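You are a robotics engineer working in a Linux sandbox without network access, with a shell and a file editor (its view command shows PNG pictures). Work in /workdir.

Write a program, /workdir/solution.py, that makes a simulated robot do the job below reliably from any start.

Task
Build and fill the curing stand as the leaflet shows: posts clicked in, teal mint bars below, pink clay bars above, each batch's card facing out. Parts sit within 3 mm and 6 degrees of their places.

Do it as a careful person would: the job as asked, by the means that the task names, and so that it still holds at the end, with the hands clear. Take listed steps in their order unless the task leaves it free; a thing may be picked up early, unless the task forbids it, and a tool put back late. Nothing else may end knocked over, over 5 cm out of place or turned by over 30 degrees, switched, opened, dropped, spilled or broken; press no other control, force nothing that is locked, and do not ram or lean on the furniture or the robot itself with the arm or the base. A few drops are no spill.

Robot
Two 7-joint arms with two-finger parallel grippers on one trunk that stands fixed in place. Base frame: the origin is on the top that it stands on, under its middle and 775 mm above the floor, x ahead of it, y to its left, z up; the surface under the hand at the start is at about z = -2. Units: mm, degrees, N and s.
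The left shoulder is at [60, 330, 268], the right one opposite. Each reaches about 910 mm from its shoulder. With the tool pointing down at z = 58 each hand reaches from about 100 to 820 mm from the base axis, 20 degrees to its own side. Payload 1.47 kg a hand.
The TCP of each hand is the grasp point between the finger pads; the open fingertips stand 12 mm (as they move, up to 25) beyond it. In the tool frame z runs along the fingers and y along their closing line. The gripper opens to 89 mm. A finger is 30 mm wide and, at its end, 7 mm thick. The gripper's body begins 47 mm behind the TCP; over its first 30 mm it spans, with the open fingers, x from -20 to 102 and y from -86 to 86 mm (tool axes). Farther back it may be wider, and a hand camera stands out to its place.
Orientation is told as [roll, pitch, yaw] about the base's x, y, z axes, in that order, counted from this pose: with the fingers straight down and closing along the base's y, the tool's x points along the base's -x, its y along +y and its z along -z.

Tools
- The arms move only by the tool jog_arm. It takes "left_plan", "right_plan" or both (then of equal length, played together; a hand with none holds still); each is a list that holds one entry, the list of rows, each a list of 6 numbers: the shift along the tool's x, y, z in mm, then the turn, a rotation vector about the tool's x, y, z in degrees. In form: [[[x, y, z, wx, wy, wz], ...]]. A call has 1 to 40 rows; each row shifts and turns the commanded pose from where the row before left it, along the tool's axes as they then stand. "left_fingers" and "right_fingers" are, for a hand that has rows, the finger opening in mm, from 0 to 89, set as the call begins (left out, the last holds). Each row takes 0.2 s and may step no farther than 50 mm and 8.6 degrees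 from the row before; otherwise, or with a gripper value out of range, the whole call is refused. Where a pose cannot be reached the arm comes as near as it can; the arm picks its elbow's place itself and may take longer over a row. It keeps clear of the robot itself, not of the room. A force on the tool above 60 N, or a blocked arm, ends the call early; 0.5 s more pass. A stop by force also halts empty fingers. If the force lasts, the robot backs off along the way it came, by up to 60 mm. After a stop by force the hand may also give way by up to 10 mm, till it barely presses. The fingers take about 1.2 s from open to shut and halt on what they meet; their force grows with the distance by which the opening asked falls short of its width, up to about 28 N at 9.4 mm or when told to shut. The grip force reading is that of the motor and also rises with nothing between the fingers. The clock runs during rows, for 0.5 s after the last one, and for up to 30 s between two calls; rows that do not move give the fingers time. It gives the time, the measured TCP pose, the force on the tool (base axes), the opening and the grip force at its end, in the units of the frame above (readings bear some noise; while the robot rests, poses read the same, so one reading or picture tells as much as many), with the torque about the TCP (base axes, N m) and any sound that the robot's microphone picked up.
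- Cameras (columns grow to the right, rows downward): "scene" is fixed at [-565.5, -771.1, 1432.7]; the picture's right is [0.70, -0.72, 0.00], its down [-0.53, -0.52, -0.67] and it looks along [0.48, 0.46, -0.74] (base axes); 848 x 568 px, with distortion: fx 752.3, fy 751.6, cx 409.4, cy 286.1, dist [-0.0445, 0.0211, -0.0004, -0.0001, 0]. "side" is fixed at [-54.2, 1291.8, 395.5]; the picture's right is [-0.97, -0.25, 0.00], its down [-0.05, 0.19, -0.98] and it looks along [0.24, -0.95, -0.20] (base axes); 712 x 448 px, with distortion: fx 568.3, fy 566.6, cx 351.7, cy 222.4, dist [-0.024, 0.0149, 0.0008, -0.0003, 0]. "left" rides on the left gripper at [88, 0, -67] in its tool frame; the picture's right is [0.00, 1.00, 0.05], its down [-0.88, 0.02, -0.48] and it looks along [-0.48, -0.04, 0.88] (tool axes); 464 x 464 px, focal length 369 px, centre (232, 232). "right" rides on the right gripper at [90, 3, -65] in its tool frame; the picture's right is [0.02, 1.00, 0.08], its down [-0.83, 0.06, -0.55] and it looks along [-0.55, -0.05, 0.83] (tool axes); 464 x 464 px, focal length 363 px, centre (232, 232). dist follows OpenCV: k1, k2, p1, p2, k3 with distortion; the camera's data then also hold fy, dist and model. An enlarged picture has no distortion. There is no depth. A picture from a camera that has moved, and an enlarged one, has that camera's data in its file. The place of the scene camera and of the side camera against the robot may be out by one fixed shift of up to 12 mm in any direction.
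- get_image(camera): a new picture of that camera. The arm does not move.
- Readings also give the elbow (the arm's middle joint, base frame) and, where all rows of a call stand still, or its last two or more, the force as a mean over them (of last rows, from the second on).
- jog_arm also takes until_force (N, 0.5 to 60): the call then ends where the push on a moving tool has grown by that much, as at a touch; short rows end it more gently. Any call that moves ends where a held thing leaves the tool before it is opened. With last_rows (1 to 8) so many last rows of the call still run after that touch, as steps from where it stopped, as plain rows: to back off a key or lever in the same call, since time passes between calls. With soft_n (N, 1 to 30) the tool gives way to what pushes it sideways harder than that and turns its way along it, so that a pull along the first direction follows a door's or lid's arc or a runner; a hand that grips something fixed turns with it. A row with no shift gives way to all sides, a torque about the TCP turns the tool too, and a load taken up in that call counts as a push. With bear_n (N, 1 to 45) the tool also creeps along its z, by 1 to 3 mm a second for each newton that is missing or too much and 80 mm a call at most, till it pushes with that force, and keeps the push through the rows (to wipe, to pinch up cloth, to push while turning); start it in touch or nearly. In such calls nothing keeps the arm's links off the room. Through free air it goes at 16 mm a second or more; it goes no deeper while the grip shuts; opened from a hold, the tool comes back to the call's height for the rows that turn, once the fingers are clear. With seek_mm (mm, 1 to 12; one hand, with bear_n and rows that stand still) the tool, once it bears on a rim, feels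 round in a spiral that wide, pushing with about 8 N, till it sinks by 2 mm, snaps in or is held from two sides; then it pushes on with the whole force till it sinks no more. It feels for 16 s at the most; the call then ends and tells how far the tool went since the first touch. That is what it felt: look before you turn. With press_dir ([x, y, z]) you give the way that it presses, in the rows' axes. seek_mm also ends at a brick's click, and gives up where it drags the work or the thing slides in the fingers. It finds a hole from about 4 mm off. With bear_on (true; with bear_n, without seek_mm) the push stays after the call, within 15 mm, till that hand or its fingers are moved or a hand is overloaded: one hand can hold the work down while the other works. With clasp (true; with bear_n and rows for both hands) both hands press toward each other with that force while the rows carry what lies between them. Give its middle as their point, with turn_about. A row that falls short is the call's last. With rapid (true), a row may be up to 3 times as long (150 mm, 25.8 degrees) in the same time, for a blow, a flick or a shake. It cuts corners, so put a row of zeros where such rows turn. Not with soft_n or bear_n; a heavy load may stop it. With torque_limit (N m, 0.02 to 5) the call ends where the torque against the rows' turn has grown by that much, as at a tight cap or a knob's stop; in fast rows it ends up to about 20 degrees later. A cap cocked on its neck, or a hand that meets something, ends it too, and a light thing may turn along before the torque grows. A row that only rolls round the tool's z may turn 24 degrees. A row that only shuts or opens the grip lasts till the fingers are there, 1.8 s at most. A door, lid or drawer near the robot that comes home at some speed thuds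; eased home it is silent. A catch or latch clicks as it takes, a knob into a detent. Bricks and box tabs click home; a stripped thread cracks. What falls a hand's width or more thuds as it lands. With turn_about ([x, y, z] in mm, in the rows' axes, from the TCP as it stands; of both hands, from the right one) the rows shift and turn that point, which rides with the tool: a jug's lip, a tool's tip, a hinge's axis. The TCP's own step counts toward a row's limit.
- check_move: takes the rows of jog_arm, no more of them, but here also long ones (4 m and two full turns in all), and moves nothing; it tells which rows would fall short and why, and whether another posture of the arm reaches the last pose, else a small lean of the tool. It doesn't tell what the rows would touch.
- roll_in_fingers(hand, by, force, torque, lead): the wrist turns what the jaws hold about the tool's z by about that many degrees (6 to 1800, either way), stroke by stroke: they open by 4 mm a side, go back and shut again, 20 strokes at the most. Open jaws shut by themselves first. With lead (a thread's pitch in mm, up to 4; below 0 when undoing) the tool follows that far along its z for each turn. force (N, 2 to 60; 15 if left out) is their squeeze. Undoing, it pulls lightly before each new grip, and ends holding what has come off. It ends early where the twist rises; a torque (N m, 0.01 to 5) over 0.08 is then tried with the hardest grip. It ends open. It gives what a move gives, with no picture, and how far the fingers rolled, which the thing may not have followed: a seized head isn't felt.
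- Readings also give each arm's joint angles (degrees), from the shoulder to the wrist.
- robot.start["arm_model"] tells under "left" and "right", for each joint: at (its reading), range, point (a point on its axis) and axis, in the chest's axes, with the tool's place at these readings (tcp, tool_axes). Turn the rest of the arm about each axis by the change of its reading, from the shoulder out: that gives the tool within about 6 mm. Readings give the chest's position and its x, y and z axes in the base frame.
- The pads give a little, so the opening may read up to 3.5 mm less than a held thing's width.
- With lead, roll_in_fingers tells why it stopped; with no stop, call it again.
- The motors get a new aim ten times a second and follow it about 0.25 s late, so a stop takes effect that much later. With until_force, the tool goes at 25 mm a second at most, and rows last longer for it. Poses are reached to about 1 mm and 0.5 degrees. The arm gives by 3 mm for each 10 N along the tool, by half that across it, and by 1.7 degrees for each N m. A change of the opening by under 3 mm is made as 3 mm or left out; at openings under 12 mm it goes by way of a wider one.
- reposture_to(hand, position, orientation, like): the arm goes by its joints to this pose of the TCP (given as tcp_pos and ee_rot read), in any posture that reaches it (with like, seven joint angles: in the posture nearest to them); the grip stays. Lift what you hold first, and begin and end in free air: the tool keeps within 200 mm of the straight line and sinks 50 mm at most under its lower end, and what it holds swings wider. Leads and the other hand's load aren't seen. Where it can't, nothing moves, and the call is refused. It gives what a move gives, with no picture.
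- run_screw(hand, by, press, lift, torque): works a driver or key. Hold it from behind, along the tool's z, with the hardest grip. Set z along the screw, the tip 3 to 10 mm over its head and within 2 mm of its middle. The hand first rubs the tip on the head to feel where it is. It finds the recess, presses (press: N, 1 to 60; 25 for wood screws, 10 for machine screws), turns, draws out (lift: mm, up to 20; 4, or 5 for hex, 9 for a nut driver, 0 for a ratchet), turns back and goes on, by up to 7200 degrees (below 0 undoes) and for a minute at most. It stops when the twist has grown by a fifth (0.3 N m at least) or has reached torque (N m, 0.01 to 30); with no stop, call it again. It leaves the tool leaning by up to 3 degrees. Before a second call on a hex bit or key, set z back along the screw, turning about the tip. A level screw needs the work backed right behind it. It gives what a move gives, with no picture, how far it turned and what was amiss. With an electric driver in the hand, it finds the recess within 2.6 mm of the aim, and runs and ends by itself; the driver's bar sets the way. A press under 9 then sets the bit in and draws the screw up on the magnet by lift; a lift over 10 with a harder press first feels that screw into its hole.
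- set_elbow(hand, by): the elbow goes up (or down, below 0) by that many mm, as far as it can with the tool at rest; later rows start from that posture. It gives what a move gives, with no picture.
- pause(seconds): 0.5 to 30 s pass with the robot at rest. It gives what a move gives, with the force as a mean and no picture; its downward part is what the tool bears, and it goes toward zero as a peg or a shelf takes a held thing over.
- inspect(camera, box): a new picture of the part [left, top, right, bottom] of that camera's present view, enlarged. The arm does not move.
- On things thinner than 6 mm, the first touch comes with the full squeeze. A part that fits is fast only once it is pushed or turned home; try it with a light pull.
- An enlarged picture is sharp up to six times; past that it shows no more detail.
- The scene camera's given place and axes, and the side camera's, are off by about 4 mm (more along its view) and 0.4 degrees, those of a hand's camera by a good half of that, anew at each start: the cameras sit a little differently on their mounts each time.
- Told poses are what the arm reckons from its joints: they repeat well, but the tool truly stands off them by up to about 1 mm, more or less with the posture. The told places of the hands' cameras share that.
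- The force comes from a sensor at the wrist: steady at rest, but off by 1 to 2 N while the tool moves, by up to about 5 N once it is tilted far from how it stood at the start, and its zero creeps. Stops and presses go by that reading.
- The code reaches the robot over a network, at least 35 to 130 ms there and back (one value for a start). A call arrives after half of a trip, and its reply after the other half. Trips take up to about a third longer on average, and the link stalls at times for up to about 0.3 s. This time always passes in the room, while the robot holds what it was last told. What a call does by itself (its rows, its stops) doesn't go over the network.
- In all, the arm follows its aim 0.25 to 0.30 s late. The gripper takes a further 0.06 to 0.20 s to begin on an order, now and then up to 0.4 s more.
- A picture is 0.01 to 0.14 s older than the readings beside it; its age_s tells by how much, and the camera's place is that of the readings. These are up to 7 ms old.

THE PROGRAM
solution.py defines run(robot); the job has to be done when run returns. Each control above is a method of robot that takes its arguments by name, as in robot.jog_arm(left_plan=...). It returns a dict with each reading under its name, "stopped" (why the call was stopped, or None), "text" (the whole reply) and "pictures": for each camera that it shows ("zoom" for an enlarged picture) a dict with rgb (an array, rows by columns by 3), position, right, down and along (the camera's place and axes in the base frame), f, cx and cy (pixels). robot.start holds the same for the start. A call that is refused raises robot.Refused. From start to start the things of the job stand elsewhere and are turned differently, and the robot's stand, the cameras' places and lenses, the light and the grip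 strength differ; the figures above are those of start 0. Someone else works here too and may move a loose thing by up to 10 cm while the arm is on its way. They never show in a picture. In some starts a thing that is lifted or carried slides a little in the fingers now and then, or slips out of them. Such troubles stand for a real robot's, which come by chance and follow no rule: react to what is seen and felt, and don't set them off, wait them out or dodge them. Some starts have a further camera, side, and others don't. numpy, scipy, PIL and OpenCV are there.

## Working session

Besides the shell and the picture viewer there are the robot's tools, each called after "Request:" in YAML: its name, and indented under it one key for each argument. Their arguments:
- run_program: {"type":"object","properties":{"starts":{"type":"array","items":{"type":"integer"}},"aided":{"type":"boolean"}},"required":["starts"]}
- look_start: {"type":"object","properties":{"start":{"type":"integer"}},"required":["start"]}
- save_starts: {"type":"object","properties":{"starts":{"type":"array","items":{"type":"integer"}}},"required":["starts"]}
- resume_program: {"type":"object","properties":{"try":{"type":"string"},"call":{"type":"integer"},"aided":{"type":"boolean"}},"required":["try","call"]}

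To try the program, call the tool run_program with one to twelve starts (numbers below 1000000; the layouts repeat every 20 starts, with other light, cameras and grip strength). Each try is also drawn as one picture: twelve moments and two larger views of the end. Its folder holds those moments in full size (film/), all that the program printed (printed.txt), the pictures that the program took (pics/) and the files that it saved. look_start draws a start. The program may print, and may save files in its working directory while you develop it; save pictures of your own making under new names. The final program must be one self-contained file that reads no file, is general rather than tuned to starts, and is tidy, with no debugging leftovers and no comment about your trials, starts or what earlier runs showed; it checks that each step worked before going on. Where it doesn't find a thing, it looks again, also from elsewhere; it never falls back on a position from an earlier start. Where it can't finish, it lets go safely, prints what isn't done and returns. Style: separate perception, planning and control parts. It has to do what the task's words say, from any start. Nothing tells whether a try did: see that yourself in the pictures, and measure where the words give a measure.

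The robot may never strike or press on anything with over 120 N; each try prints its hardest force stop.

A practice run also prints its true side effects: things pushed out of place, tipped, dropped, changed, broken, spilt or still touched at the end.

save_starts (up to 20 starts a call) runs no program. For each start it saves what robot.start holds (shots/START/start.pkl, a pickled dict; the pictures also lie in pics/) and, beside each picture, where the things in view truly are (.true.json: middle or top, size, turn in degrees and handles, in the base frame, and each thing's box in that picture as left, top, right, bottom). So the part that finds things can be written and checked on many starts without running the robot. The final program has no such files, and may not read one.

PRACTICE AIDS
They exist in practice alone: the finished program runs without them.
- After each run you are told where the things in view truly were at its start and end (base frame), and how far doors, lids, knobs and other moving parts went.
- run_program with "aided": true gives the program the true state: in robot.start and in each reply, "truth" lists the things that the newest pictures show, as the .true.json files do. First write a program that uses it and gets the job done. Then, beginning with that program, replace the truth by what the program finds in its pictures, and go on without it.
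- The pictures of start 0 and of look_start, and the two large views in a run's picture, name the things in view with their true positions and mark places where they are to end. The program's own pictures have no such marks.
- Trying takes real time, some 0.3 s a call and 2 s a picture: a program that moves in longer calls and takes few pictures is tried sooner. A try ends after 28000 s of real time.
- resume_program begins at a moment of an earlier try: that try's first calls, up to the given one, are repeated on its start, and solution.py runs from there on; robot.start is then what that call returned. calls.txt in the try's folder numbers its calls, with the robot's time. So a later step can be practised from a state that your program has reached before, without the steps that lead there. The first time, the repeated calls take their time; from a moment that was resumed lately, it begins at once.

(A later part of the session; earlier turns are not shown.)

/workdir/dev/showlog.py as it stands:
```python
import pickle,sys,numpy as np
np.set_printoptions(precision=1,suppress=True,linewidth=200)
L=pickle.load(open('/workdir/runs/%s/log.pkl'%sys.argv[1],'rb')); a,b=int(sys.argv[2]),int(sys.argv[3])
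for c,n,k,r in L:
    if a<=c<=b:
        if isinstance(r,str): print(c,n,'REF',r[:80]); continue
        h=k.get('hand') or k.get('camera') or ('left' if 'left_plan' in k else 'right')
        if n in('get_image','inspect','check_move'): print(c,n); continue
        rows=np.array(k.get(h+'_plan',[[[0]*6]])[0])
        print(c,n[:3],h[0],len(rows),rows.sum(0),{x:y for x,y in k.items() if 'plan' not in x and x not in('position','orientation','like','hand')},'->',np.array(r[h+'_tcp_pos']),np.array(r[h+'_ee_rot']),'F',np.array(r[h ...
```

View /workdir/v/a.png

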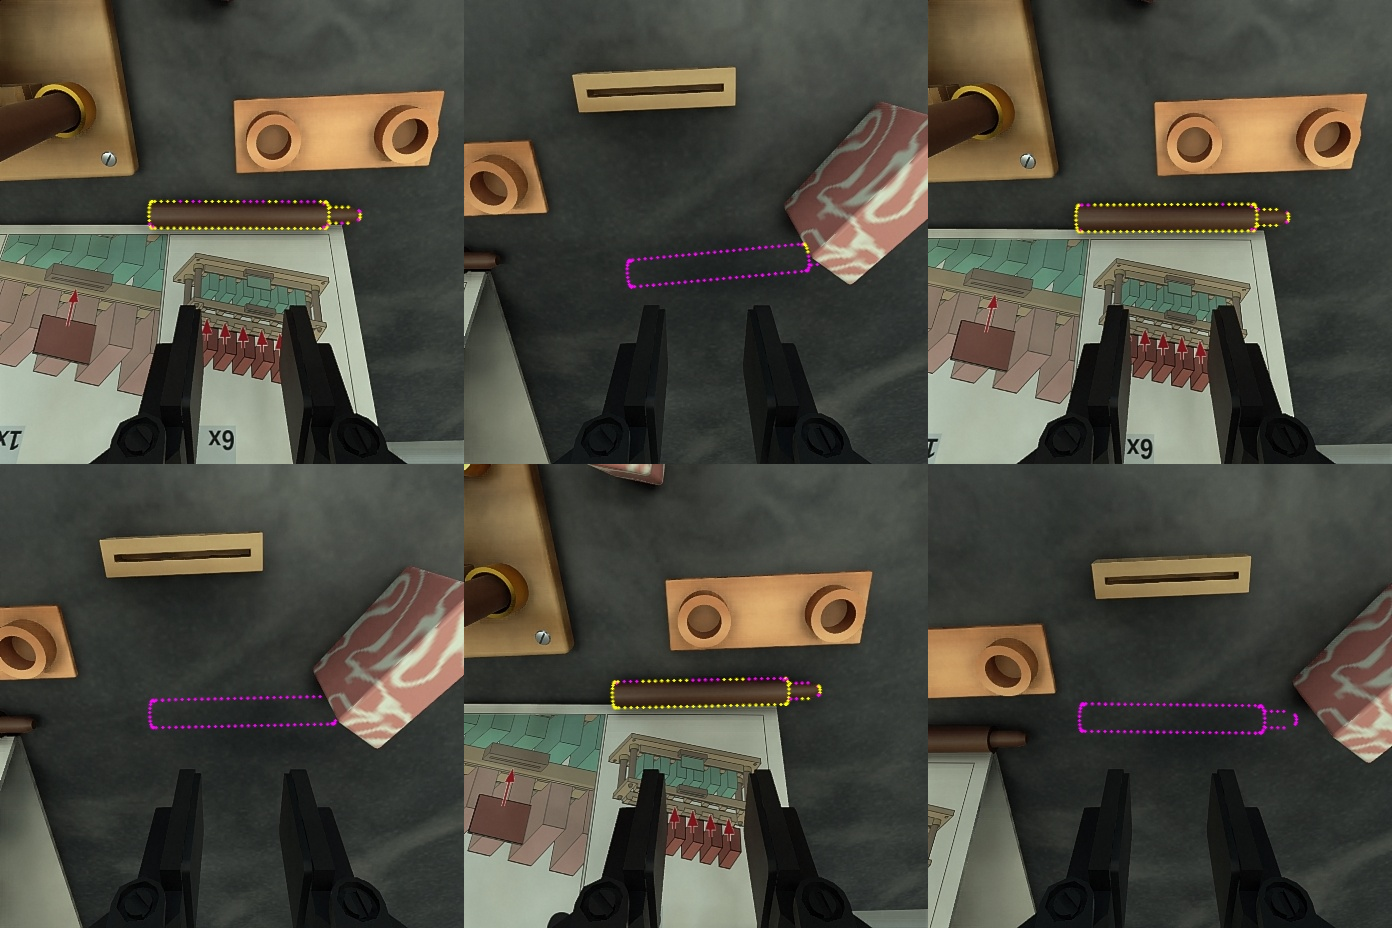

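```bash
cd /workdir && cat src/60_arm.py; python3 dev/showlog.py 043_start201 468 480 | cut -c1-250;  grep -n "DRAW\|touch rest" runs/043_start201/printed.txt
```

```text
# ======================================================================================
# Control: arms and cameras
# ======================================================================================

class Trouble(Exception):
    """A step did not work out; the job looks again and goes on."""


class Slip(Exception):
    """A held thing has left the fingers."""


class Rig:
    """The robot and its latest readings."""

    def __init__(self, robot):
        self.robot = robot
        self.readings, self.clicked = dict(robot.start), False
        self.arms = [Arm(self, hand) for hand in HANDS]

    def call(self, control, **arguments):
        reply = getattr(self.robot, control)(**arguments)
        self.readings.update(reply)
        self.clicked |= any(line.startswith("heard") and ("snap" in line or "click" in line)
                            for line in reply["text"].splitlines())
        return reply

    def arm(self, hand):
        return self.arms[HANDS.index(hand)]

    def other(self, arm):
        return self.arms[1 - self.arms.index(arm)]

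    def balls(self, looking=None):
        """Balls that cover the robot, but for the hand that looks."""
        bodies = [arm.chain.body(arm.joints)[:len(ARM_BALLS) if arm is looking else None] for arm in self.arms]
        return np.concatenate(bodies + [MAST_BALLS])


class Arm:
    """One arm with its gripper and camera."""
    STILL = [0.0] * 6

    def __init__(self, rig, hand):
        self.rig, self.hand = rig, hand
        start = rig.robot.start
        self.chain = Chain(start["arm_model"][hand], np.array(start["chest position"]))
        picture = rig.robot.get_image(camera=hand)["pictures"][hand]
        self.mount = Mount(inverse(self.pose) @ camera_pose(picture))
        self.focal, self.centre = picture["f"], np.array([picture["cx"], picture["cy"]])
        self.picture_size = np.array(picture["rgb"].shape[1::-1])
        self.aim, self.load, self.least_opening = self.pose, [], 0.0
        self.shunned, self.visited = [], []

    def reading(self, name):
        return np.array(self.rig.readings[f"{self.hand}_{name}"], float)

    @property
    def pose(self):
        pose = shift(*self.reading("tcp_pos"))
        pose[:3, :3] = Rotation.from_euler("xyz", self.reading("ee_rot"), degrees=True).as_matrix()
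        return pose @ TOOL_DOWN

    @property
    def joints(self):
        return self.reading("joint angles")

    @property
    def opening(self):
        return float(self.reading("width"))

    @property
    def force(self):
        return self.reading("force")

    @property
    def shape(self):
        return gripper_shape(self.opening) + self.load

    def call(self, control, **arguments):
        """Gives the robot an order for this arm, and notices if its load is gone afterwards."""
        reply = self.rig.call(control, **arguments)
        if self.load and ("left the tool" in (reply["stopped"] or "") or self.opening < self.least_opening):
            self.aim, self.load = self.pose, []
            raise Slip
        return reply

    def jog(self, rows, opening=None, **options):
        """Plays the rows, in several calls if need be, and returns the last reply."""
        if opening is not None:
            options[f"{self.hand}_fingers"] = float(np.clip(opening, 0, FULL_OPENING))
        for first in range(0, len(rows), 40):
            options[f"{self.hand}_plan"] = [np.array(rows[first:first + 40], float).tolist()]
            reply = self.call("jog_arm", **options)
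            if reply["stopped"]:
                break
        start = self.aim
        for row in rows:
            self.aim = self.aim @ nudge(row)
        if reply["stopped"]:
            way = origin(self.aim) - origin(start)
            self.aim = blend(start, self.aim, (origin(self.pose) - origin(start)) @ way / (way @ way + 1e-6))
        give = 1.5 if reply["stopped"] else 6.0 + np.linalg.norm(self.force)
        if "bear_n" in options or "soft_n" in options or not self.is_at(self.aim, give):
            self.aim = self.pose
        return reply

    def is_at(self, pose, within):
        return abs(step_between(pose, self.pose)).max() < within

    def rows_through(self, poses, stride=25.0, swing=7.0):
        """Rows from the commanded pose through the given ones, none longer than stride and swing."""
        rows = []
        for start, end in zip([self.aim] + poses, poses):
            step = step_between(start, end)
            count = 1 + int(max(np.linalg.norm(step[:3]) / stride, np.linalg.norm(step[3:]) / swing))
            marks = [blend(start, end, share) for share in np.linspace(0, 1, count + 1)]
            rows += [step_between(a, b) for a, b in zip(marks, marks[1:])]
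        return rows

    def slide(self, pose, opening=None, stride=25.0, swing=7.0, rest=0, **options):
        """Moves straight to a pose and stands still for some rows."""
        return self.jog(self.rows_through([pose], stride, swing) + [self.STILL] * rest, opening, **options)

    def touch(self, pose):
        """Comes down to a pose and tells whether the fingertips met something there."""
        self.slide(raised(pose, 25), stride=12, rest=1)
        return bool(self.slide(raised(pose, -10), stride=1.5, until_force=3)["stopped"])

    def back_off(self, distance, gently):
        """Rises away from a grip, slowly over the first part of the way."""
        rows = self.rows_through([backed_off(self.aim, gently)], 7)
        return self.jog(rows + self.rows_through([backed_off(self.aim, distance - gently)]) + [self.STILL])

    def trim(self, pose, points, within):
        """Shifts sideways until the points that ride on the tool are where the pose puts them."""
        for _ in range(6):
            error = (apply(self.pose, points) - apply(pose, points)).mean(0) * [1, 1, 0]
            if np.linalg.norm(error) < within:
                break
            aim = shift(*-0.5 * error) @ self.aim
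            self.jog(self.rows_through([raised(aim, 1.5), aim]))

    def set_fingers(self, opening):
        return self.jog([self.STILL] * 2, opening)

    def reposture(self, joints):
        """Goes to a posture by the joints. Returns the reply, or None if the robot declines."""
        pose = self.chain.tool(joints)[0]
        angles = Rotation.from_matrix((pose @ TOOL_DOWN)[:3, :3]).as_euler("xyz", degrees=True)
        try:
            reply = self.call("reposture_to", hand=self.hand, position=origin(pose).tolist(),
                              orientation=angles.tolist(), like=joints.tolist())
        except self.rig.robot.Refused:
            return None
        self.aim = pose if not reply["stopped"] and self.is_at(pose, 6.0) else self.pose
        return reply

    def follow(self, poses):
        """Leads the tool through the poses if the robot says that it can, and tells whether it arrived."""
        rows = self.rows_through(list(poses))[:40]
        if "fall short" not in self.rig.robot.check_move(**{f"{self.hand}_plan": [np.array(rows).tolist()]})["text"]:
            self.jog(rows)
        return self.is_at(poses[-1], 4.0)

    def picture(self, points=None):
        """A picture from the hand, enlarged around the given points if there are any."""
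        if points is None:
            return self.rig.robot.get_image(camera=self.hand)["pictures"][self.hand]
        local = apply(inverse(self.pose @ self.mount.pose), points)
        pixels = local[:, :2] / np.maximum(local[:, 2:], 10) * self.focal + self.centre
        low, high = np.clip([pixels.min(0), pixels.max(0)], 0, self.picture_size)
        half = np.clip((high - low).max() / 2, self.picture_size.min() / 11, self.picture_size.min() / 2)
        middle = np.clip((low + high) / 2, half, self.picture_size - half)
        box = [int(edge) for edge in np.r_[middle - half, middle + half]]
        return self.rig.robot.inspect(camera=self.hand, box=box)["pictures"]["zoom"]

    def view(self, points=None):
        return View(self.picture(points), self.rig.balls(self), self.mount, self.opening)

    def fingertip_views(self):
        """Enlarged pictures of each fingertip at two openings, each with the fingers that it shows."""
        pairs = []
        for opening in (30.0, FULL_OPENING):
            self.set_fingers(opening)
            for side in (1, -1):
                tip = [0, side * (opening / 2 + 3), fingertip_depth(opening) - 8]
                view = View(self.picture(apply(self.pose, tip + 20 * BALL_POINTS)), [], self.mount)
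                pairs.append((view, Thing("fingers", Fingertips(self.opening), "", view.tool)))
        return pairs


468 jog r 3 [  0.   -0.  -55.1   0.    0.    0. ] {} -> [ 471.2 -128.6  214.3] [ -0.1  -0.2 152.9] F [-0.2  0.5  0. ] w 0.0 
469 rep r 1 [0 0 0 0 0 0] {} -> [ 397.9 -609.4  299.2] [  0.1  -0.2 113.9] F [-0.3  0.4  0.4] w 0.0 
470 rep r 1 [0 0 0 0 0 0] {} -> [ -44.3 -716.   380.3] [ 0.1  0.1 75.1] F [0.3 0.3 0.3] w 0.0 
471 rep l 1 [0 0 0 0 0 0] {} -> [389.9 644.2 186.3] [-12.  -13.9 -40. ] F [-0.1 -0.1 -0.3] w 0.0 
472 rep l 1 [0 0 0 0 0 0] {} -> [553.7 259.4 126.8] [ 0.   0.1 -4.4] F [ 0.   0.  -0.2] w 0.0 
473 jog l 2 [0. 0. 0. 0. 0. 0.] {'left_fingers': 28.0} -> [553.8 259.7 126.8] [ 0.   0.1 -4.5] F [ 0.   0.  -0.2] w 28.1 
474 get_image
475 jog l 7 [ 0. -0. 70. -0.  0. -0.] {} -> [553.1 260.4  56.8] [ 0.   0.1 -4.5] F [ 0.1  0.  -0.1] w 28.1 
476 jog l 24 [ 0. -0. 35.  0.  0.  0.] {'until_force': 3} -> [553.4 260.2  33.2] [ 0.   0.1 -4.5] F [-0.2 -0.2 -0.1] w 28.1 stopped in row 18 (left hand):
477 jog l 31 [ 24. 200.   0.   0.   0.   0.] {'bear_n': 5, 'until_force': 18} -> [546.7 462.1  16.9] [ 0.   0.  -4.4] F [ 0.6 -0.5  3. ] w 27.6 
478 jog l 8 [  0.   0. -95.   0.   0.   0.] {} -> [546.4 461.5 110.1] [ 0.   0.1 -4.5] F [ 0.   0.  -0.2] w 28.1 
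479 get_image
480 rep r 1 [0 0 0 0 0 0] {} -> [ -44.1 -716.1  379.4] [-0.1  0.1 75. ] F [-0.1  0.   0.3] w 0.0 
133:   touch touch rest [ 1.  -0.1 11.5] F [ 0.2 -0.1  0.3] w 0.0
144:   touch touch rest [ 0.7 -0.  11.1] F [-0.2  0.   0.6] w 0.0
156:   touch touch rest [ 0.2  0.3 11.1] F [-0.1  0.6  0.8] w 0.0
159:DRAW post left [553.3 259.6   0.1] > [557.3 460.   -1.9] turn 180 slant 0 call 468 t 794.1
161:   touch touch rest [ 0.1  0.6 10.9] F [-0.2 -0.2 -0.1] w 28.1
167:DRAW post left [553.6 264.   -2.6] > [557.1 464.4  -1.9] turn 0 slant 0 call 494 t 846.8
169:   touch touch rest [ 0.4  0.1 13.5] F [-0.1 -0.1  0.2] w 28.1
175:DRAW post left [554.6 267.9  -1.7] > [556.9 468.2  -1.9] turn -180 slant 0 call 514 t 891.1
177:   touch touch rest [ 0.1  0.2 12.5] F [-0.3 -0.6  0.1] w 27.6
183:DRAW post left [555.6 271.8  -1.9] > [559.6 472.2  -1.9] turn -0 slant 0 call 534 t 935.8
185:   touch touch rest [ 0.8 -0.3 12.9] F [ 0.3 -0.3 -0.1] w 28.1
191:DRAW post left [556.7 276.7  -1. ] > [556.9 437.2  -1.9] turn 0 slant 0 call 558 t 983.6
193:   touch touch rest [ 0.2  0.4 11.8] F [-0.1 -0.5 -0.1] w 28.3
199:DRAW post left [556.1 276.8  -2.5] > [556.8 437.2  -1.9] turn -180 slant 0 call 583 t 1031.0
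201:   touch touch rest [ 0.6  0.4 13.3] F [-0.9 -0.5  2.1] w 28.1
207:DRAW post left [549.9 281.5  -2.9] > [586.2 518.7  -1.9] turn 0 slant 0 call 608 t 1079.3
209:   touch touch rest [-0.3 -0.5 13.4] F [ 0.1 -0.3  0.1] w 28.3
236:DRAW post left [552.7 286.8  -2.4] > [586.8 524.4  -1.9] turn 0 slant 0 call 663 t 1170.6
238:   touch touch rest [ 0.3  0.1 13.1] F [ 0.4 -0.5 -0.2] w 27.6
```

```bash
cd /workdir && grep -A4 "^DRAW post" runs/*/printed.txt | grep -v update | cut -c1-170 | head -80; cat src/20_robot_model.py
```

```text
runs/037_start108/printed.txt:DRAW post left [513.5 296.6  -5.3] > [500.  536.5  -2.4] turn -0 slant 0 call 354 t 560.2
runs/037_start108/printed.txt-   touch touch rest [ 0.1 -0.1 13.6] F [0.  0.8 0.2] w 28.1
runs/037_start108/printed.txt-   !! jog_arm 362 stopped in row 19 (left hand): the force on the tool passed its limit at 62 N (the readings are from after the stop); the 
runs/037_start108/printed.txt-TAKE post left [500. 586.  -2.] w17 slant 42 cost 10.8 call 364 t 586.9 real 629
runs/037_start108/printed.txt-   fit57 approach post 1 0.02 [-0.   1.2  1.7 -1.7  0.  -0. ] 
--
runs/041_start214/printed.txt:DRAW post left [718.4 470.6   6.9] > [688.3 545.6   5. ] turn -0 slant 20 call 759 t 1303.7
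runs/041_start214/printed.txt-   fit148 draw post 1 0.78 [-0.5 -0.7 -1.  -0.5  0.   0. ] 
runs/041_start214/printed.txt-   touch touch rest [0.7 0.4 9.6] F [0.8 0.7 1.4] w 28.1
runs/041_start214/printed.txt-   fit149 draw post 1 0.11 [ 0.3  6.3  2.   4.5 -0.  -0. ] 
runs/041_start214/printed.txt-  saved s150
--
runs/043_start201/printed.txt:DRAW post left [553.3 259.6   0.1] > [557.3 460.   -1.9] turn 180 slant 0 call 468 t 794.1
runs/043_start201/printed.txt-   fit62 draw post 1 0.75 [ 1.3 -0.3  0.3  0.1 -0.   0. ] 
runs/043_start201/printed.txt-   touch touch rest [ 0.1  0.6 10.9] F [-0.2 -0.2 -0.1] w 28.1
runs/043_start201/printed.txt-   fit63 draw post 1 0.02 [-0.1 -8.   7.9 -6.3 -0.  -0. ] 
--
runs/043_start201/printed.txt:DRAW post left [553.6 264.   -2.6] > [557.1 464.4  -1.9] turn 0 slant 0 call 494 t 846.8
runs/043_start201/printed.txt-   fit66 draw post 1 0.80 [-0.7  0.1 -0.4 -0.5  0.   0. ] 
runs/043_start201/printed.txt-   touch touch rest [ 0.4  0.1 13.5] F [-0.1 -0.1  0.2] w 28.1
runs/043_start201/printed.txt-   fit67 draw post 1 0.00 [-0.  -1.   1.9 -1.3  0.  -0. ] 
--
runs/043_start201/printed.txt:DRAW post left [554.6 267.9  -1.7] > [556.9 468.2  -1.9] turn -180 slant 0 call 514 t 891.1
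runs/043_start201/printed.txt-   fit70 draw post 1 0.80 [-0.1  0.1 -0.1 -0.4  0.   0. ] 
runs/043_start201/printed.txt-   touch touch rest [ 0.1  0.2 12.5] F [-0.3 -0.6  0.1] w 27.6
runs/043_start201/printed.txt-   fit71 draw post 1 0.00 [-0.  -1.6  0.1 -2.3  0.  -0. ] 
--
runs/043_start201/printed.txt:DRAW post left [555.6 271.8  -1.9] > [559.6 472.2  -1.9] turn -0 slant 0 call 534 t 935.8
runs/043_start201/printed.txt-   fit74 draw post 1 0.71 [-0.4  1.  -0.4 -0.5  0.   0. ] 
runs/043_start201/printed.txt-   touch touch rest [ 0.8 -0.3 12.9] F [ 0.3 -0.3 -0.1] w 28.1
runs/043_start201/printed.txt-   fit75 draw post 1 0.00 [ 0.   6.4 -0.3 -3.9  0.  -0. ] 
--
runs/043_start201/printed.txt:DRAW post left [556.7 276.7  -1. ] > [556.9 437.2  -1.9] turn 0 slant 0 call 558 t 983.6
runs/043_start201/printed.txt-   fit78 draw post 1 0.66 [ 0.3  1.6 -0.5 -1.3 -0.   0. ] 
runs/043_start201/printed.txt-   touch touch rest [ 0.2  0.4 11.8] F [-0.1 -0.5 -0.1] w 28.3
runs/043_start201/printed.txt-   fit79 draw post 1 0.00 [ 0.   4.   1.8  1.  -0.   0. ] 
--
runs/043_start201/printed.txt:DRAW post left [556.1 276.8  -2.5] > [556.8 437.2  -1.9] turn -180 slant 0 call 583 t 1031.0
runs/043_start201/printed.txt-   fit82 draw post 1 0.58 [-0.9  0.8  0.4  0.1  0.  -0. ] 
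runs/043_start201/printed.txt-   touch touch rest [ 0.6  0.4 13.3] F [-0.9 -0.5  2.1] w 28.1
runs/043_start201/printed.txt-   fit83 draw post 1 0.00 [-0.   2.  -6.5  2.7  0.   0. ] 
--
runs/043_start201/printed.txt:DRAW post left [549.9 281.5  -2.9] > [586.2 518.7  -1.9] turn 0 slant 0 call 608 t 1079.3
runs/043_start201/printed.txt-   fit86 draw post 1 0.71 [-1.1 -0.9  0.1 -0.4  0.   0. ] 
runs/043_start201/printed.txt-   touch touch rest [-0.3 -0.5 13.4] F [ 0.1 -0.3  0.1] w 28.3
runs/043_start201/printed.txt-   fit87 draw post 1 0.00 [ 0.   1.8  0.8  5.4 -0.  -0. ] 
--
runs/043_start201/printed.txt:DRAW post left [552.7 286.8  -2.4] > [586.8 524.4  -1.9] turn 0 slant 0 call 663 t 1170.6
runs/043_start201/printed.txt-   fit109 draw post 1 0.70 [-0.7  0.4  0.1 -0.7  0.   0. ] 
runs/043_start201/printed.txt-   touch touch rest [ 0.3  0.1 13.1] F [ 0.4 -0.5 -0.2] w 27.6
runs/043_start201/printed.txt-   fit110 draw post 1 0.00 [ 0.   3.5  0.2  5.9 -0.  -0. ] 
runs/043_start201/printed.txt-Not done: 1 x post, 1 x upper shelf, 6 x clay bar, 1 x clay card.
# ======================================================================================
# Models of the robot and the parts
# ======================================================================================

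FULL_OPENING = 89.0
PAD_WIDTH = 30.0

# Balls that cover an arm: link, centre in the link's frame, radius.
ARM_BALLS = np.array([
    (0, 0, 0, -235, 48), (0, 0, 0, -190, 47), (0, 0, 0, -145, 47), (0, 0, 0, -100, 48),
    (0, 0, 18, -55, 50), (0, 0, -18, -55, 50), (0, 0, 40, 0, 50), (0, 0, -40, 0, 50),
    (1, 0, 22, 60, 48), (1, 0, -22, 60, 48), (1, 0, 0, 120, 52), (1, 0, 0, 170, 48),
    (2, 0, 0, 220, 50), (2, 30, 0, 265, 58), (3, 0, 40, 0, 48), (3, 0, -40, 0, 48),
    (3, -45, 25, 55, 48), (3, -45, -25, 55, 48), (3, -77, 0, 115, 50), (3, -77, 0, 180, 45),
    (4, 0, 0, -105, 45), (4, 0, 0, -50, 50), (5, 0, 33, 0, 44), (5, 0, -33, 0, 44),
    (5, -40, 0, 5, 52), (5, -76, 0, 15, 44), (5, -76, 0, 70, 42)], float)
COLUMN_BALLS, WRIST_BALLS = slice(0, 12), slice(22, None)
HAND_BALLS = np.array([(0, 0, -120, 56), (0, 0, -70, 58), (0, 55, -50, 36), (0, -55, -50, 36),
                       (0, 32, 0, 34), (0, -32, 0, 34), (90, 0, -78, 30), (58, 0, -105, 20)], float)
MAST_BALLS = np.array([(-22, 0, 25, 58), (-22, 0, 75, 58), (-95, 0, 110, 45), (-150, 0, 110, 40)]
                      + [(-25 - 0.2 * (z - 100), 0, z, 32) for z in range(130, 900, 45)]
                      + [(-130, y, 900, 90) for y in (-50, 50)], float)


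def fingertip_depth(opening):
    """How far the fingertips stand beyond the TCP; they swing on links."""
    return np.sqrt(55.0 ** 2 - (opening / 2 - 9.3) ** 2) - 30.0


def finger_boxes(opening):
    """Pads, their backs and the knuckles in the tool frame."""
    tip, inner, boxes = fingertip_depth(opening), opening / 2, []
    for side in (1, -1):
        for half_width, start, end, top, bottom in ((15, 0, 6.5, -39, 0), (9, 5, 12.5, -39, -6),
                                                    (15.5, 1.5, 17, -62, -38)):
            boxes.append(Box.spanning(np.eye(4), (-half_width, side * (inner + start), tip + top),
                                      (half_width, side * (inner + end), tip + bottom)))
    return boxes


def hand_boxes(opening):
    """Links, body and camera of a gripper in the tool frame."""
    tip, inner = fingertip_depth(opening), opening / 2
    spans = [((-26, -54, -95), (34, 54, -42)), ((-38, -52, -150), (38, 52, -95)),
             ((-57, -22, -119), (-30, 22, -80)), ((68, -22, -100), (112, 22, -52)),
             ((35, -10, -128), (80, 10, -88))]
    spans += [((-8, side * (inner + 12), -86), (8, side * (50 + 0.8 * inner), tip - 50)) for side in (1, -1)]
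    return [Box.spanning(np.eye(4), low, high) for low, high in spans]
```

```bash
cd /workdir && ls runs | tr '\n' ' '; grep -A5 "^DRAW" runs/*/printed.txt | grep -v "update\|043_start201\|saved" | cut -c6-190 | head -150
```

```text
002_start0 003_start0 005_start0 006_start0 007_start16 007_start9 008_start0 008_start1 008_start10 008_start2 008_start3 008_start4 008_start5 008_start6 008_start7 008_start8 009_start11 009_start12 009_start13 009_start14 009_start15 009_start16 009_start17 009_start18 009_start19 009_start34 010_start0 011_start0 012_start0 013_start1 014_start0 014_start13 014_start14 014_start16 014_start8 014_start9 015_start0 016_start10 016_start11 016_start13 016_start14 016_start16 016_start18 016_start2 016_start3 016_start4 016_start5 016_start6 016_start7 017_start10 017_start11 017_start12 017_start2 017_start3 017_start4 017_start6 018_start10 018_start11 018_start12 018_start2 018_start3 018_start4 018_start6 019_start4 020_start14 020_start15 020_start16 020_start17 020_start18 020_start19 020_start7 021_start19 022_start14 023_start14 024_start20 024_start21 024_start24 024_start25 024_start28 024_start29 024_start33 025_start0 025_start13 025_start16 025_start18 025_start3 025_start5 025_start9 026_start16 027_start5 028_start5 029_start5 030_start5 031_start0 032_start0 033_start0 034_start5 035_start5 036_start5 037_start101 037_start102 037_start104 037_start106 037_start108 037_start111 037_start115 037_start117 038_start43 038_start47 038_start49 038_start50 038_start52 038_start53 038_start58 038_start59 039_start49 040_start200 040_start203 040_start205 040_start207 040_start209 040_start210 040_start212 040_start213 040_start214 040_start216 040_start218 040_start219 041_start201 041_start202 041_start204 041_start205 041_start209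 041_start214 041_start218 041_start219 042_start301 042_start302 042_start305 042_start309 042_start314 042_start316 042_start318 042_start319 043_start200 043_start201 043_start207 043_start212 043_start214 043_start218 031_start0/printed.txt:DRAW mint card left [442.1 416.1   8.5] > [435.7 440.2  -0.9] turn 0 slant 0 call 413 t 653.4
031_start0/printed.txt-   touch touch rest [ 0.1 -0.1 15.4] F [ 0.7 -0.7  1. ] w 28.6
031_start0/printed.txt-   fit59 draw mint card 1 0.69 [-0.6 -4.4  4.4  3.6  5.6  0.6] err [-4.   0.1 -2.2] tilt 111
031_start0/printed.txt:DRAW mint card left [440.  439.1   4.8] > [414.2 535.7  -0.9] turn 45 slant 10 call 421 t 669.8
031_start0/printed.txt-   touch touch rest [ 0.7  0.2 16.5] F [ 0.5 -0.7  1. ] w 28.6
031_start0/printed.txt-   fit60 draw mint card 1 0.01 [ 9.6  0.   5.8 -0.   4.1 -0. ] err [-11.9  58.   -7.9] tilt 91

031_start0/printed.txt:DRAW mint card left [437.  474.4   8.1] > [462.9 571.   -0.9] turn 69 slant 0 call 445 t 705.8
031_start0/printed.txt-   touch touch rest [ 0.8  0.1 12.8] F [ 0.4 -0.2  1.7] w 27.5
031_start0/printed.txt-   fit65 draw mint card 1 0.04 [ 0.7  0.  -0.9  0.  -8.6  0. ] err [-20.7  29.    0.1] tilt 90

031_start0/printed.txt:DRAW mint card left [479.8 541.9   1.2] > [566.5 604.   -0.9] turn 26 slant 0 call 469 t 755.0
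031_start0/printed.txt-   touch touch rest [0.1 0.2 8.1] F [ 0.3 -0.8  0.7] w 27.5
031_start0/printed.txt-   fit70 draw mint card 1 0.96 [-0.2 -0.3 -0.1 -0.  -0.1  0. ] err [-0.7 -0.1  0.3] tilt 90
031_start0/printed.txt-TAKE mint card left [565. 582.  -1.] w2 slant 42 cost 7.6 call 477 t 775.0 real 438
031_start0/printed.txt-   fit71 approach mint card 2 0.98 [-0.6  0.2  0.2 -0.  -0.  -0. ] 
031_start0/printed.txt-   TROUBLE 489 the fingers did not get hold of the mint card

031_start0/printed.txt:DRAW mint card left [566.  598.1   0.7] > [516.6 606.5  -0.9] turn -0 slant 0 call 505 t 818.4
031_start0/printed.txt-   touch touch rest [0.3 0.1 9.1] F [-0.2 -0.9  0.4] w 27.5
031_start0/printed.txt-   fit75 draw mint card 1 0.95 [ 2.4 -0.3 -1.1 -0.  -0.2  0. ] err [-1.1  0.3  0.4] tilt 90
031_start0/printed.txt-TAKE mint card left [518. 584.  -1.] w2 slant 42 cost 7.4 call 513 t 836.5 real 485
031_start0/printed.txt-   fit76 approach mint card 2 0.97 [-0.1 -1.   0.5  0.  -0.1 -0. ] 
031_start0/printed.txt-   TROUBLE 525 the fingers did not get hold of the mint card

031_start0/printed.txt:DRAW mint card left [517.6 600.2   0.9] > [516.6 606.5  -0.9] turn -0 slant 0 call 541 t 883.5
031_start0/printed.txt-   touch touch rest [ 0.5 -0.1  8.8] F [-0.1 -0.9  0.7] w 28.6
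031_start0/printed.txt-   fit80 draw mint card 1 0.94 [ 0.6 -0.3 -0.5  0.   0.3 -0. ] err [-0.7 -0.1  0.4] tilt 90
031_start0/printed.txt-TAKE mint card left [516. 584.  -1.] w2 slant 42 cost 8.1 call 549 t 900.7 real 532
031_start0/printed.txt-   fit81 approach mint card 2 0.97 [-0.6  0.1  0.4 -0.   0.  -0. ] 
031_start0/printed.txt-   TROUBLE 561 the fingers did not get hold of the mint card

031_start0/printed.txt:DRAW mint card left [516.1 599.3   1. ] > [416.7 611.4  -0.9] turn 0 slant 0 call 575 t 948.3
031_start0/printed.txt-   touch touch rest [0.3 0.2 8.7] F [ 0.  -0.8  1.2] w 27.9
031_start0/printed.txt-   fit85 draw mint card 1 0.95 [ 3.3 -0.4 -0.2  0.  -0.1 -0. ] err [0.  0.  0.5] tilt 90
031_start0/printed.txt-TAKE mint card left [419. 590.  -1.] w2 slant 42 cost 10.2 call 582 t 966.6 real 582
031_start0/printed.txt-   fit86 approach mint card 2 0.98 [-0.2 -1.3  0.3 -0.  -0.   0. ] 
031_start0/printed.txt-   TROUBLE 593 the fingers did not get hold of the mint card

031_start0/printed.txt:DRAW mint card left [419.2 605.9   1.3] > [366.8 613.9  -0.9] turn 0 slant 0 call 605 t 1009.5
031_start0/printed.txt-   touch touch rest [0.3 0.3 8.2] F [ 0.1 -0.9  1.3] w 27.9
031_start0/printed.txt-   fit89 draw mint card 1 0.71 [ 1.  -0.6 -0.  -0.   0.1  0. ] err [-0.2  0.8  0.6] tilt 90
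031_start0/printed.txt-TAKE mint card left [367. 592.  -0.] w2 slant 42 cost 11.1 call 612 t 1030.5 real 630
031_start0/printed.txt-   fit90 approach mint card 2 0.98 [-0.4 -0.9 -0.2 -0.   0.  -0. ] 
031_start0/printed.txt-   TROUBLE 623 the fingers did not get hold of the mint card

031_start0/printed.txt:DRAW mint card left [367.1 608.2   1. ] > [316.9 616.3  -0.9] turn 0 slant 0 call 639 t 1072.1
031_start0/printed.txt-   touch touch rest [0.6 0.3 8.4] F [-0.4 -1.   1.3] w 28.6
031_start0/printed.txt-   fit92 draw mint card 1 0.94 [ 1.7 -0.3 -1.2  0.  -0.   0. ] err [-0.6  0.1  0.4] tilt 90
031_start0/printed.txt-TAKE mint card left [317. 594.  -1.] w2 slant 42 cost 8.4 call 647 t 1091.2 real 678
031_start0/printed.txt-   fit93 approach mint card 2 0.98 [-0.3 -0.3  0.1 -0.   0.1 -0. ] 
031_start0/printed.txt-   TROUBLE 659 the fingers did not get hold of the mint card

031_start0/printed.txt:DRAW mint card left [317.3 608.2   0.9] > [266.9 618.8  -0.9] turn 0 slant 0 call 675 t 1141.8
031_start0/printed.txt-   touch touch rest [0.5 0.1 8.6] F [ 0.1 -1.   0.8] w 27.9
031_start0/printed.txt-   fit95 draw mint card 1 0.74 [ 0.1 -0.5 -0.8 -0.   0.1  0. ] err [0.  1.  0.6] tilt 90
031_start0/printed.txt-TAKE mint card left [266. 597.  -0.] w2 slant 42 cost 11.0 call 683 t 1162.9 real 732
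031_start0/printed.txt-   fit96 approach mint card 2 0.98 [-0.6 -1.1 -0.  -0.  -0.1  0. ] 
031_start0/printed.txt-   TROUBLE 695 the fingers did not get hold of the mint card

034_start5/printed.txt:DRAW mint card left [410.9 534.4   0.8] > [410.9 704.4   0.3] turn -4 slant 0 call 260 t 402.6
034_start5/printed.txt-   touch touch rest [-0.3  0.4 10.4] F [0.6 0.5 0.8] w 27.9
034_start5/printed.txt-   fit24 draw mint card 1 0.00 [ 0.8 -0.   1.1 -0.   1.3 -0. ] err [  6.9 127.2  -0.7] tilt 90

034_start5/printed.txt:DRAW mint card left [405.3 577.2   0.6] > [405.3 747.2   0.3] turn 18 slant 0 call 318 t 522.0
034_start5/printed.txt-   touch touch rest [ 0.4  0.4 10.3] F [0.4 0.  1.4] w 27.9
034_start5/printed.txt-   fit47 draw mint card 1 0.00 [ 1.2  0.  -4.9 -0.   0.7  0. ] err [-17.7 110.   -0.8] tilt 90

034_start5/printed.txt:DRAW mint card left [417.6 637.    1. ] > [417.6 737.    0.3] turn -5 slant 0 call 376 t 623.9
034_start5/printed.txt-   touch touch rest [ 0.2 -0.1 10. ] F [0.1 0.  1.1] w 28.8
034_start5/printed.txt-   fit70 draw mint card 1 0.25 [ 1.3 -0.1 -0.7  0.  -4.4 -0. ] err [-0.1 33.2 -0.7] tilt 90

034_start5/printed.txt:DRAW mint card left [416.9 704.2   1.2] > [391.9 747.5   0.3] turn -4 slant 0 call 433 t 722.4
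034_start5/printed.txt-   touch touch rest [ 0.3 -0.   9.7] F [ 0.3 -0.3  1.2] w 27.6
034_start5/printed.txt-   fit93 draw mint card 1 0.47 [6.5 0.2 8.1 0.4 0.  0.7] err [-0.2 10.7 -0.8] tilt 90

034_start5/printed.txt:DRAW mint card left [399.5 730.7   0.9] > [381.8 748.4   0.3] turn -0 slant 0 call 489 t 819.1
034_start5/printed.txt-   touch touch rest [ 0.2  0.1 10.1] F [0.5 0.2 1.2] w 28.5
034_start5/printed.txt-   fit116 draw mint card 1 0.96 [ 5.1 -0.6  3.4  0.  -0.1  0. ] err [-0.1  0.2 -0.1] tilt 90

034_start5/printed.txt:DRAW mint card left [384.8 743.5   1.2] > [284.8 743.5   0.3] turn -0 slant 0 call 546 t 913.6
034_start5/printed.txt-   touch touch rest [0.5 0.1 9.9] F [0.6 0.2 1.4] w 27.9
034_start5/printed.txt-   fit140 draw mint card 1 0.26 [-2.8 -0.3  1.5  0.   1.4 -0. ] err [-22.6   1.8  -0.4] tilt 90
034_start5/printed.txt-  searched 4 [265.5 744.3  39.3] False missing {'post': 1, 'mint card': 1}

034_start5/printed.txt:DRAW mint card left [309.  744.8   0.3] > [209.  797.6   0.3] turn 1 slant 0 call 600 t 1009.3
034_start5/printed.txt-   touch touch rest [ 0.1  0.3 10.6] F [0.7 0.3 1.4] w 27.6
034_start5/printed.txt-   fit162 draw mint card 1 0.06 [-6.1  0.  -0.9 -0.   1.7 -0. ] err [-37.7  27.2  -0.8] tilt 90
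034_start5/printed.txt-  searched 4 [189.7 798.5  39.3] False missing {'post': 1, 'mint card': 1}

034_start5/printed.txt:DRAW mint card left [245.4 776.6   1.6] > [209.  797.6   0.3] turn 2 slant 0 call 655 t 1112.8
034_start5/printed.txt-   touch touch rest [0.3 0.2 9.2] F [0.4 0.7 0.9] w 27.9
034_start5/printed.txt-   fit184 draw mint card 1 0.96 [ 3.6 -0.5  5.8  0.   2.6  0. ] err [-0.4  0.9  0.7] tilt 90

034_start5/printed.txt:DRAW mint card left [214.3 793.3   0.9] > [258.9 795.5   0.3] turn 3 slant 0 call 707 t 1211.6
034_start5/printed.txt-   touch touch rest [-0.1  0.  10.2] F [0.3 0.5 0.5] w 28.5
034_start5/printed.txt-   fit207 draw mint card 1 0.96 [ 3.4 -0.1 -5.3  0.  -2.9  0. ] err [0.5 0.4 0.4] tilt 90

034_start5/printed.txt:DRAW clay card left [ 379.8 -187.7    7.7] > [ 379.8 -287.7    0.3] turn 9 slant 0 call 1432 t 2465.1
034_start5/printed.txt-   touch touch rest [ 0.3  0.1 11.6] F [-0.2  1.1  0.1] w 27.6
034_start5/printed.txt-   fit467 draw clay card 1 0.15 [ 5.8 -0.1  1.7 -0.  -3.5 -0. ] err [ -4.  -39.3  -0.8] tilt 90

034_start5/printed.txt:DRAW clay card right [ 382.  -252.6    1.2] > [ 452.7 -323.3    0.3] turn 4 slant 0 call 1458 t 2516.3
034_start5/printed.txt-   touch touch rest [-0.2 -0.1  9.5] F [-0.5  0.9  0.8] w 28.5
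034_start5/printed.txt-   fit472 draw clay card 1 0.02 [ 4.6  0.   4.1 -0.   3.3 -0. ] err [ 21.4 -34.8  -0.7] tilt 90
034_start5/printed.txt-  searched 4 [ 472.  -324.1   39.3] False missing {'clay card': 1}

034_start5/printed.txt:DRAW clay card right [ 427.2 -293.2    1.3] > [ 497.9 -363.9    0.3] turn 3 slant 0 call 1479 t 2559.7
034_start5/printed.txt-   touch touch rest [ 0.3 -0.2  9.4] F [-0.7  0.7  0.6] w 27.6
034_start5/printed.txt-   fit475 draw clay card 1 0.46 [-7.2  0.  12.8  0.  -1.  -0. ] err [ -0.5 -10.8  -0.7] tilt 90
034_start5/printed.txt-  searched 4 [ 517.2 -364.7   39.3] False missing {'clay card': 1}
034_start5/printed.txt-  searched 4 [ 517.2 -364.7   39.3] True missing {}
034_start5/printed.txt:DRAW clay card right [ 485.6 -344.4    1.2] > [ 520.1 -406.1    0.3] turn 1 slant 0 call 1502 t 2605.6
034_start5/printed.txt-   touch touch rest [-0.  -0.   9.5] F [-1.   1.1  0.8] w 27.9
034_start5/printed.txt-   fit477 draw clay card 1 0.52 [-7.7  0.   6.7  0.   0.2  0. ] err [ -0.3 -10.2  -0.7] tilt 90
034_start5/printed.txt-  searched 4 [ 539.3 -406.9   39.3] False missing {'clay card': 1}
034_start5/printed.txt-  searched 4 [ 539.3 -406.9   39.3] True missing {}
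034_start5/printed.txt:DRAW clay card right [ 513.6 -387.5    1.3] > [ 520.1 -406.1    0.3] turn -0 slant 0 call 1526 t 2655.0
034_start5/printed.txt-   touch touch rest [ 0.1 -0.1  9.3] F [-1.1  1.   0.7] w 28.5
034_start5/printed.txt-   fit479 draw clay card 1 0.96 [-5.2  0.5  0.8 -0.  -1.3 -0. ] err [-0.5  0.6 -0.2] tilt 90
034_start5/printed.txt:DRAW clay card right [ 519.5 -400.4    0.8] > [ 520.1 -406.1    0.3] turn 1 slant 0 call 1534 t 2676.1
034_start5/printed.txt-   touch touch rest [0.1 0.3 9.8] F [-1.1  0.9  0.6] w 28.5
034_start5/printed.txt-   fit480 draw clay card 1 0.96 [-1.6  0.6  0.3  0.   0.3  0. ] err [-0.1  0.4 -0.1] tilt 90
034_start5/printed.txt-TAKE clay card right [ 539. -405.    1.] w2 slant 58 cost 13.8 call 1543 t 2696.6 real 2175
034_start5/printed.txt-   fit481 approach clay card 2 0.97 [ 0.1  0.4 -0.6 -0.  -0.2 -0. ] 
034_start5/printed.txt-   close clay card 0.93 needed 0.85 

036_start5/printed.txt:DRAW mint card left [411.  534.3   0.8] > [411.  704.3   0.3] turn -4 slant 0 call 396 t 688.2
036_start5/printed.txt-   touch touch rest [ 0.2  0.1 10.8] F [0.2 0.  1.3] w 60.1
036_start5/printed.txt-   fit58 draw mint card 1 0.95 [ 0.7 -0.4 -2.2 -0.  -0.   0. ] err [ 0.7 -0.3 -0.3] tilt 90
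036_start5/printed.txt:DRAW mint card left [408.7 703.7   0.7] > [402.2 727.8   0.3] turn 0 slant 0 call 404 t 716.9
036_start5/printed.txt-   touch touch rest [ 0.7  0.3 10.8] F [0.3 0.  1.4] w 60.1
036_start5/printed.txt-   fit59 draw mint card 1 0.96 [-0.1 -0.5 -0.4  0.   0.2  0. ] err [-0.2  0.9 -0.2] tilt 90
036_start5/printed.txt:DRAW mint card left [401.8 727.9   0.8] > [358.5 752.9   0.3] turn 0 slant 0 call 412 t 740.8
036_start5/printed.txt-   touch touch rest [-0.   0.3 10.1] F [0.5 0.  1.6] w 27.9
036_start5/printed.txt-   fit60 draw mint card 1 0.96 [ 5.2 -0.3  9.7  0.   1.3  0. ] err [-0.   0.8 -0.4] tilt 90
036_start5/printed.txt:DRAW mint card left [368.  746.8   0.6] > [209.  797.6   0.3] turn 1 slant 0 call 420 t 762.5
036_start5/printed.txt-   touch touch rest [ 0.2  0.2 10.7] F [0.3 0.1 0.9] w 44.0
036_start5/printed.txt-   fit61 draw mint card 1 0.96 [ 4.6  0.1 -0.2 -0.  -0.2  0.1] err [-0.4  0.1 -0.9] tilt 90
036_start5/printed.txt-TAKE mint card left [189. 794.   0.] w2 slant 58 cost 17.9 call 428 t 788.0 real 478
036_start5/printed.txt-   fit62 approach mint card 2 0.97 [-0.2 -1.  -0.1  0.1 -0.3  0.1] 
036_start5/printed.txt-   close mint card 0.79 needed 0.85 LOW

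036_start5/printed.txt:DRAW clay card left [ 379.9 -188.4    8. ] > [ 354.9 -231.7    0.3] turn 9 slant 0 call 723 t 1335.0
036_start5/printed.txt-   touch touch rest [ 0.2 -0.1 11.3] F [0.3 0.9 0.6] w 27.9
036_start5/printed.txt-   fit113 draw clay card 1 0.01 [-4.1  0.  -2.8 -0.   1.8  0. ] err [-21.2 -33.3  -0.7] tilt 90
036_start5/printed.txt-  searched 4 [ 374.1 -232.6   39.3] False missing {'clay card': 1}
036_start5/printed.txt-  searched 4 [ 374.1 -232.6   39.3] True missing {}
036_start5/printed.txt:DRAW clay card left [ 378.3 -194.1    0.9] > [ 352.4 -290.7    0.3] turn 3 slant 0 call 750 t 1386.7
036_start5/printed.txt-   touch touch rest [ 0.2 -0.6 10.8] F [0.2 0.9 0.5] w 60.1
```

```bash
cd /workdir && grep -A25 "^DRAW" runs/037_start108/printed.txt | cut -c1-330; python3 dev/showlog.py 037_start108 354 365 | cut -c1-250
```

```text
DRAW post left [513.5 296.6  -5.3] > [500.  536.5  -2.4] turn -0 slant 0 call 354 t 560.2
   touch touch rest [ 0.1 -0.1 13.6] F [0.  0.8 0.2] w 28.1
   !! jog_arm 362 stopped in row 19 (left hand): the force on the tool passed its limit at 62 N (the readings are from after the stop); the commanded pose is now the measured one []
TAKE post left [500. 586.  -2.] w17 slant 42 cost 10.8 call 364 t 586.9 real 629
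   fit57 approach post 1 0.02 [-0.   1.2  1.7 -1.7  0.  -0. ] 
   TROUBLE 368 the post is not where it was
Looking again: the post is not where it was.
  saved s058
  searched 4 [499.7 585.8  30.1] False missing {'post': 1}
  searched 4 [499.7 585.8  30.1] True missing {'post': 1}
   fit59 update upper shelf 6 0.80 [-0.1  0.  -0.6 -0.   0.1 -0.1] 
   fit60 update clay bar 5 0.88 [-0.2 -0.4  0.1 -0.  -0.  -0.1] 
   fit61 update clay bar 7 0.88 [-0.1  0.   0.  -0.   0.  -0.9] 
   fit62 update clay bar 6 0.82 [ 0.   0.4 -0.1  0.  -0.1 -0.3] 
   fit63 update clay bar 5 0.80 [-0.2 -0.6  0.4 -0.   0.  -0.1] 
   fit64 update clay bar 5 0.84 [-0.2  0.1 -0.1  0.   0.1 -0.6] 
   fit65 update clay card 5 0.88 [ 0.1 -0.4 -0.4 -0.4  0.  -0.5] 
   fit66 update mint bar 6 0.83 [ 0.7 -0.1  0.4 -0.1 -0.1 -0.4] 
   fit67 update mint bar 5 0.66 [-0.9  0.2 -0.1 -0.   0.  -0.3] 
   fit68 update mint bar 5 0.73 [-0.6  0.4  0.3  0.1 -0.   0.1] 
   fit69 update mint bar 3 0.90 [-1.   1.2 -0.4 -0.1  0.2 -0. ] 
   fit70 update mint bar 5 0.80 [-0.1 -0.6 -0.9 -0.   0.1  0.6] 
   fit71 update mint bar 4 0.81 [ 1.5  0.6  0.3  0.  -0.   0.2] 
   fit72 update mint card 5 0.88 [-2.3 -2.2  1.1 -4.6  0.3 -0.5] 
   fit73 update post 2 0.83 [-0.2  0.2  0.4  0.   0.  -2.6] 
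   fit74 update post 5 0.84 [ 0.3 -0.   1.   0.  -0.1 -6.3] 
354 jog r 3 [  0.    0.  -54.6   0.    0.    0. ] {} -> [ 418.  -138.3  200.7] [   0.1    0.2 -102.2] F [-0.7  1.1 -0.5] w 0.0 
355 rep r 1 [0 0 0 0 0 0] {} -> [ 384.3 -587.9  289.8] [ -0.2   0.2 166.3] F [-0.8  0.9 -0.4] w 0.0 
356 rep r 1 [0 0 0 0 0 0] {} -> [ -42.8 -716.5  379.1] [ 0.   0.1 74.9] F [-0.3  1.  -0.7] w 0.0 
357 rep l 1 [0 0 0 0 0 0] {} -> [348.3 676.5 250.7] [   0.     0.  -127.5] F [0.1 0.7 0.1] w 0.0 
358 rep l 1 [0 0 0 0 0 0] {} -> [513.1 298.3 122.7] [  -0.2   -0.1 -179.5] F [ 0.   0.5 -0.1] w 0.0 
359 jog l 2 [0. 0. 0. 0. 0. 0.] {'left_fingers': 28.0} -> [513.5 296.9 122.5] [  -0.2   -0.1 -179.5] F [0.2 0.9 0.1] w 28.1 
360 jog l 7 [ 0.  0. 70.  0. -0.  0.] {} -> [513.4 296.6  51.6] [  -0.2   -0.1 -179.5] F [0.  0.7 0.3] w 28.1 
361 jog l 24 [ 0.  0. 35.  0.  0.  0.] {'until_force': 3} -> [513.6 296.5  30.6] [  -0.1   -0.1 -179.5] F [0.  0.8 0.2] w 28.1 stopped in row 17 (left hand):
362 jog l 36 [ -24. -240.    0.    0.    0.    0.] {'bear_n': 5} -> [509.4 346.2  25.5] [  3.8   0.4 178.2] F [ -1.3 -24.7  12.3] w 35.0 stopped in row 19 (left hand):
363 jog l 8 [  0.7  -0.  -95.    0.    0.    0. ] {} -> [507.1 364.4 115.9] [  2.2   0.5 179.1] F [-0.3  0.7  0. ] w 28.5 
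364 get_image
365 rep r 1 [0 0 0 0 0 0] {} -> [ -42.1 -716.3  380. ] [ 0.   0.2 74.9] F [ 0.   0.9 -0.7] w 0.0 
```

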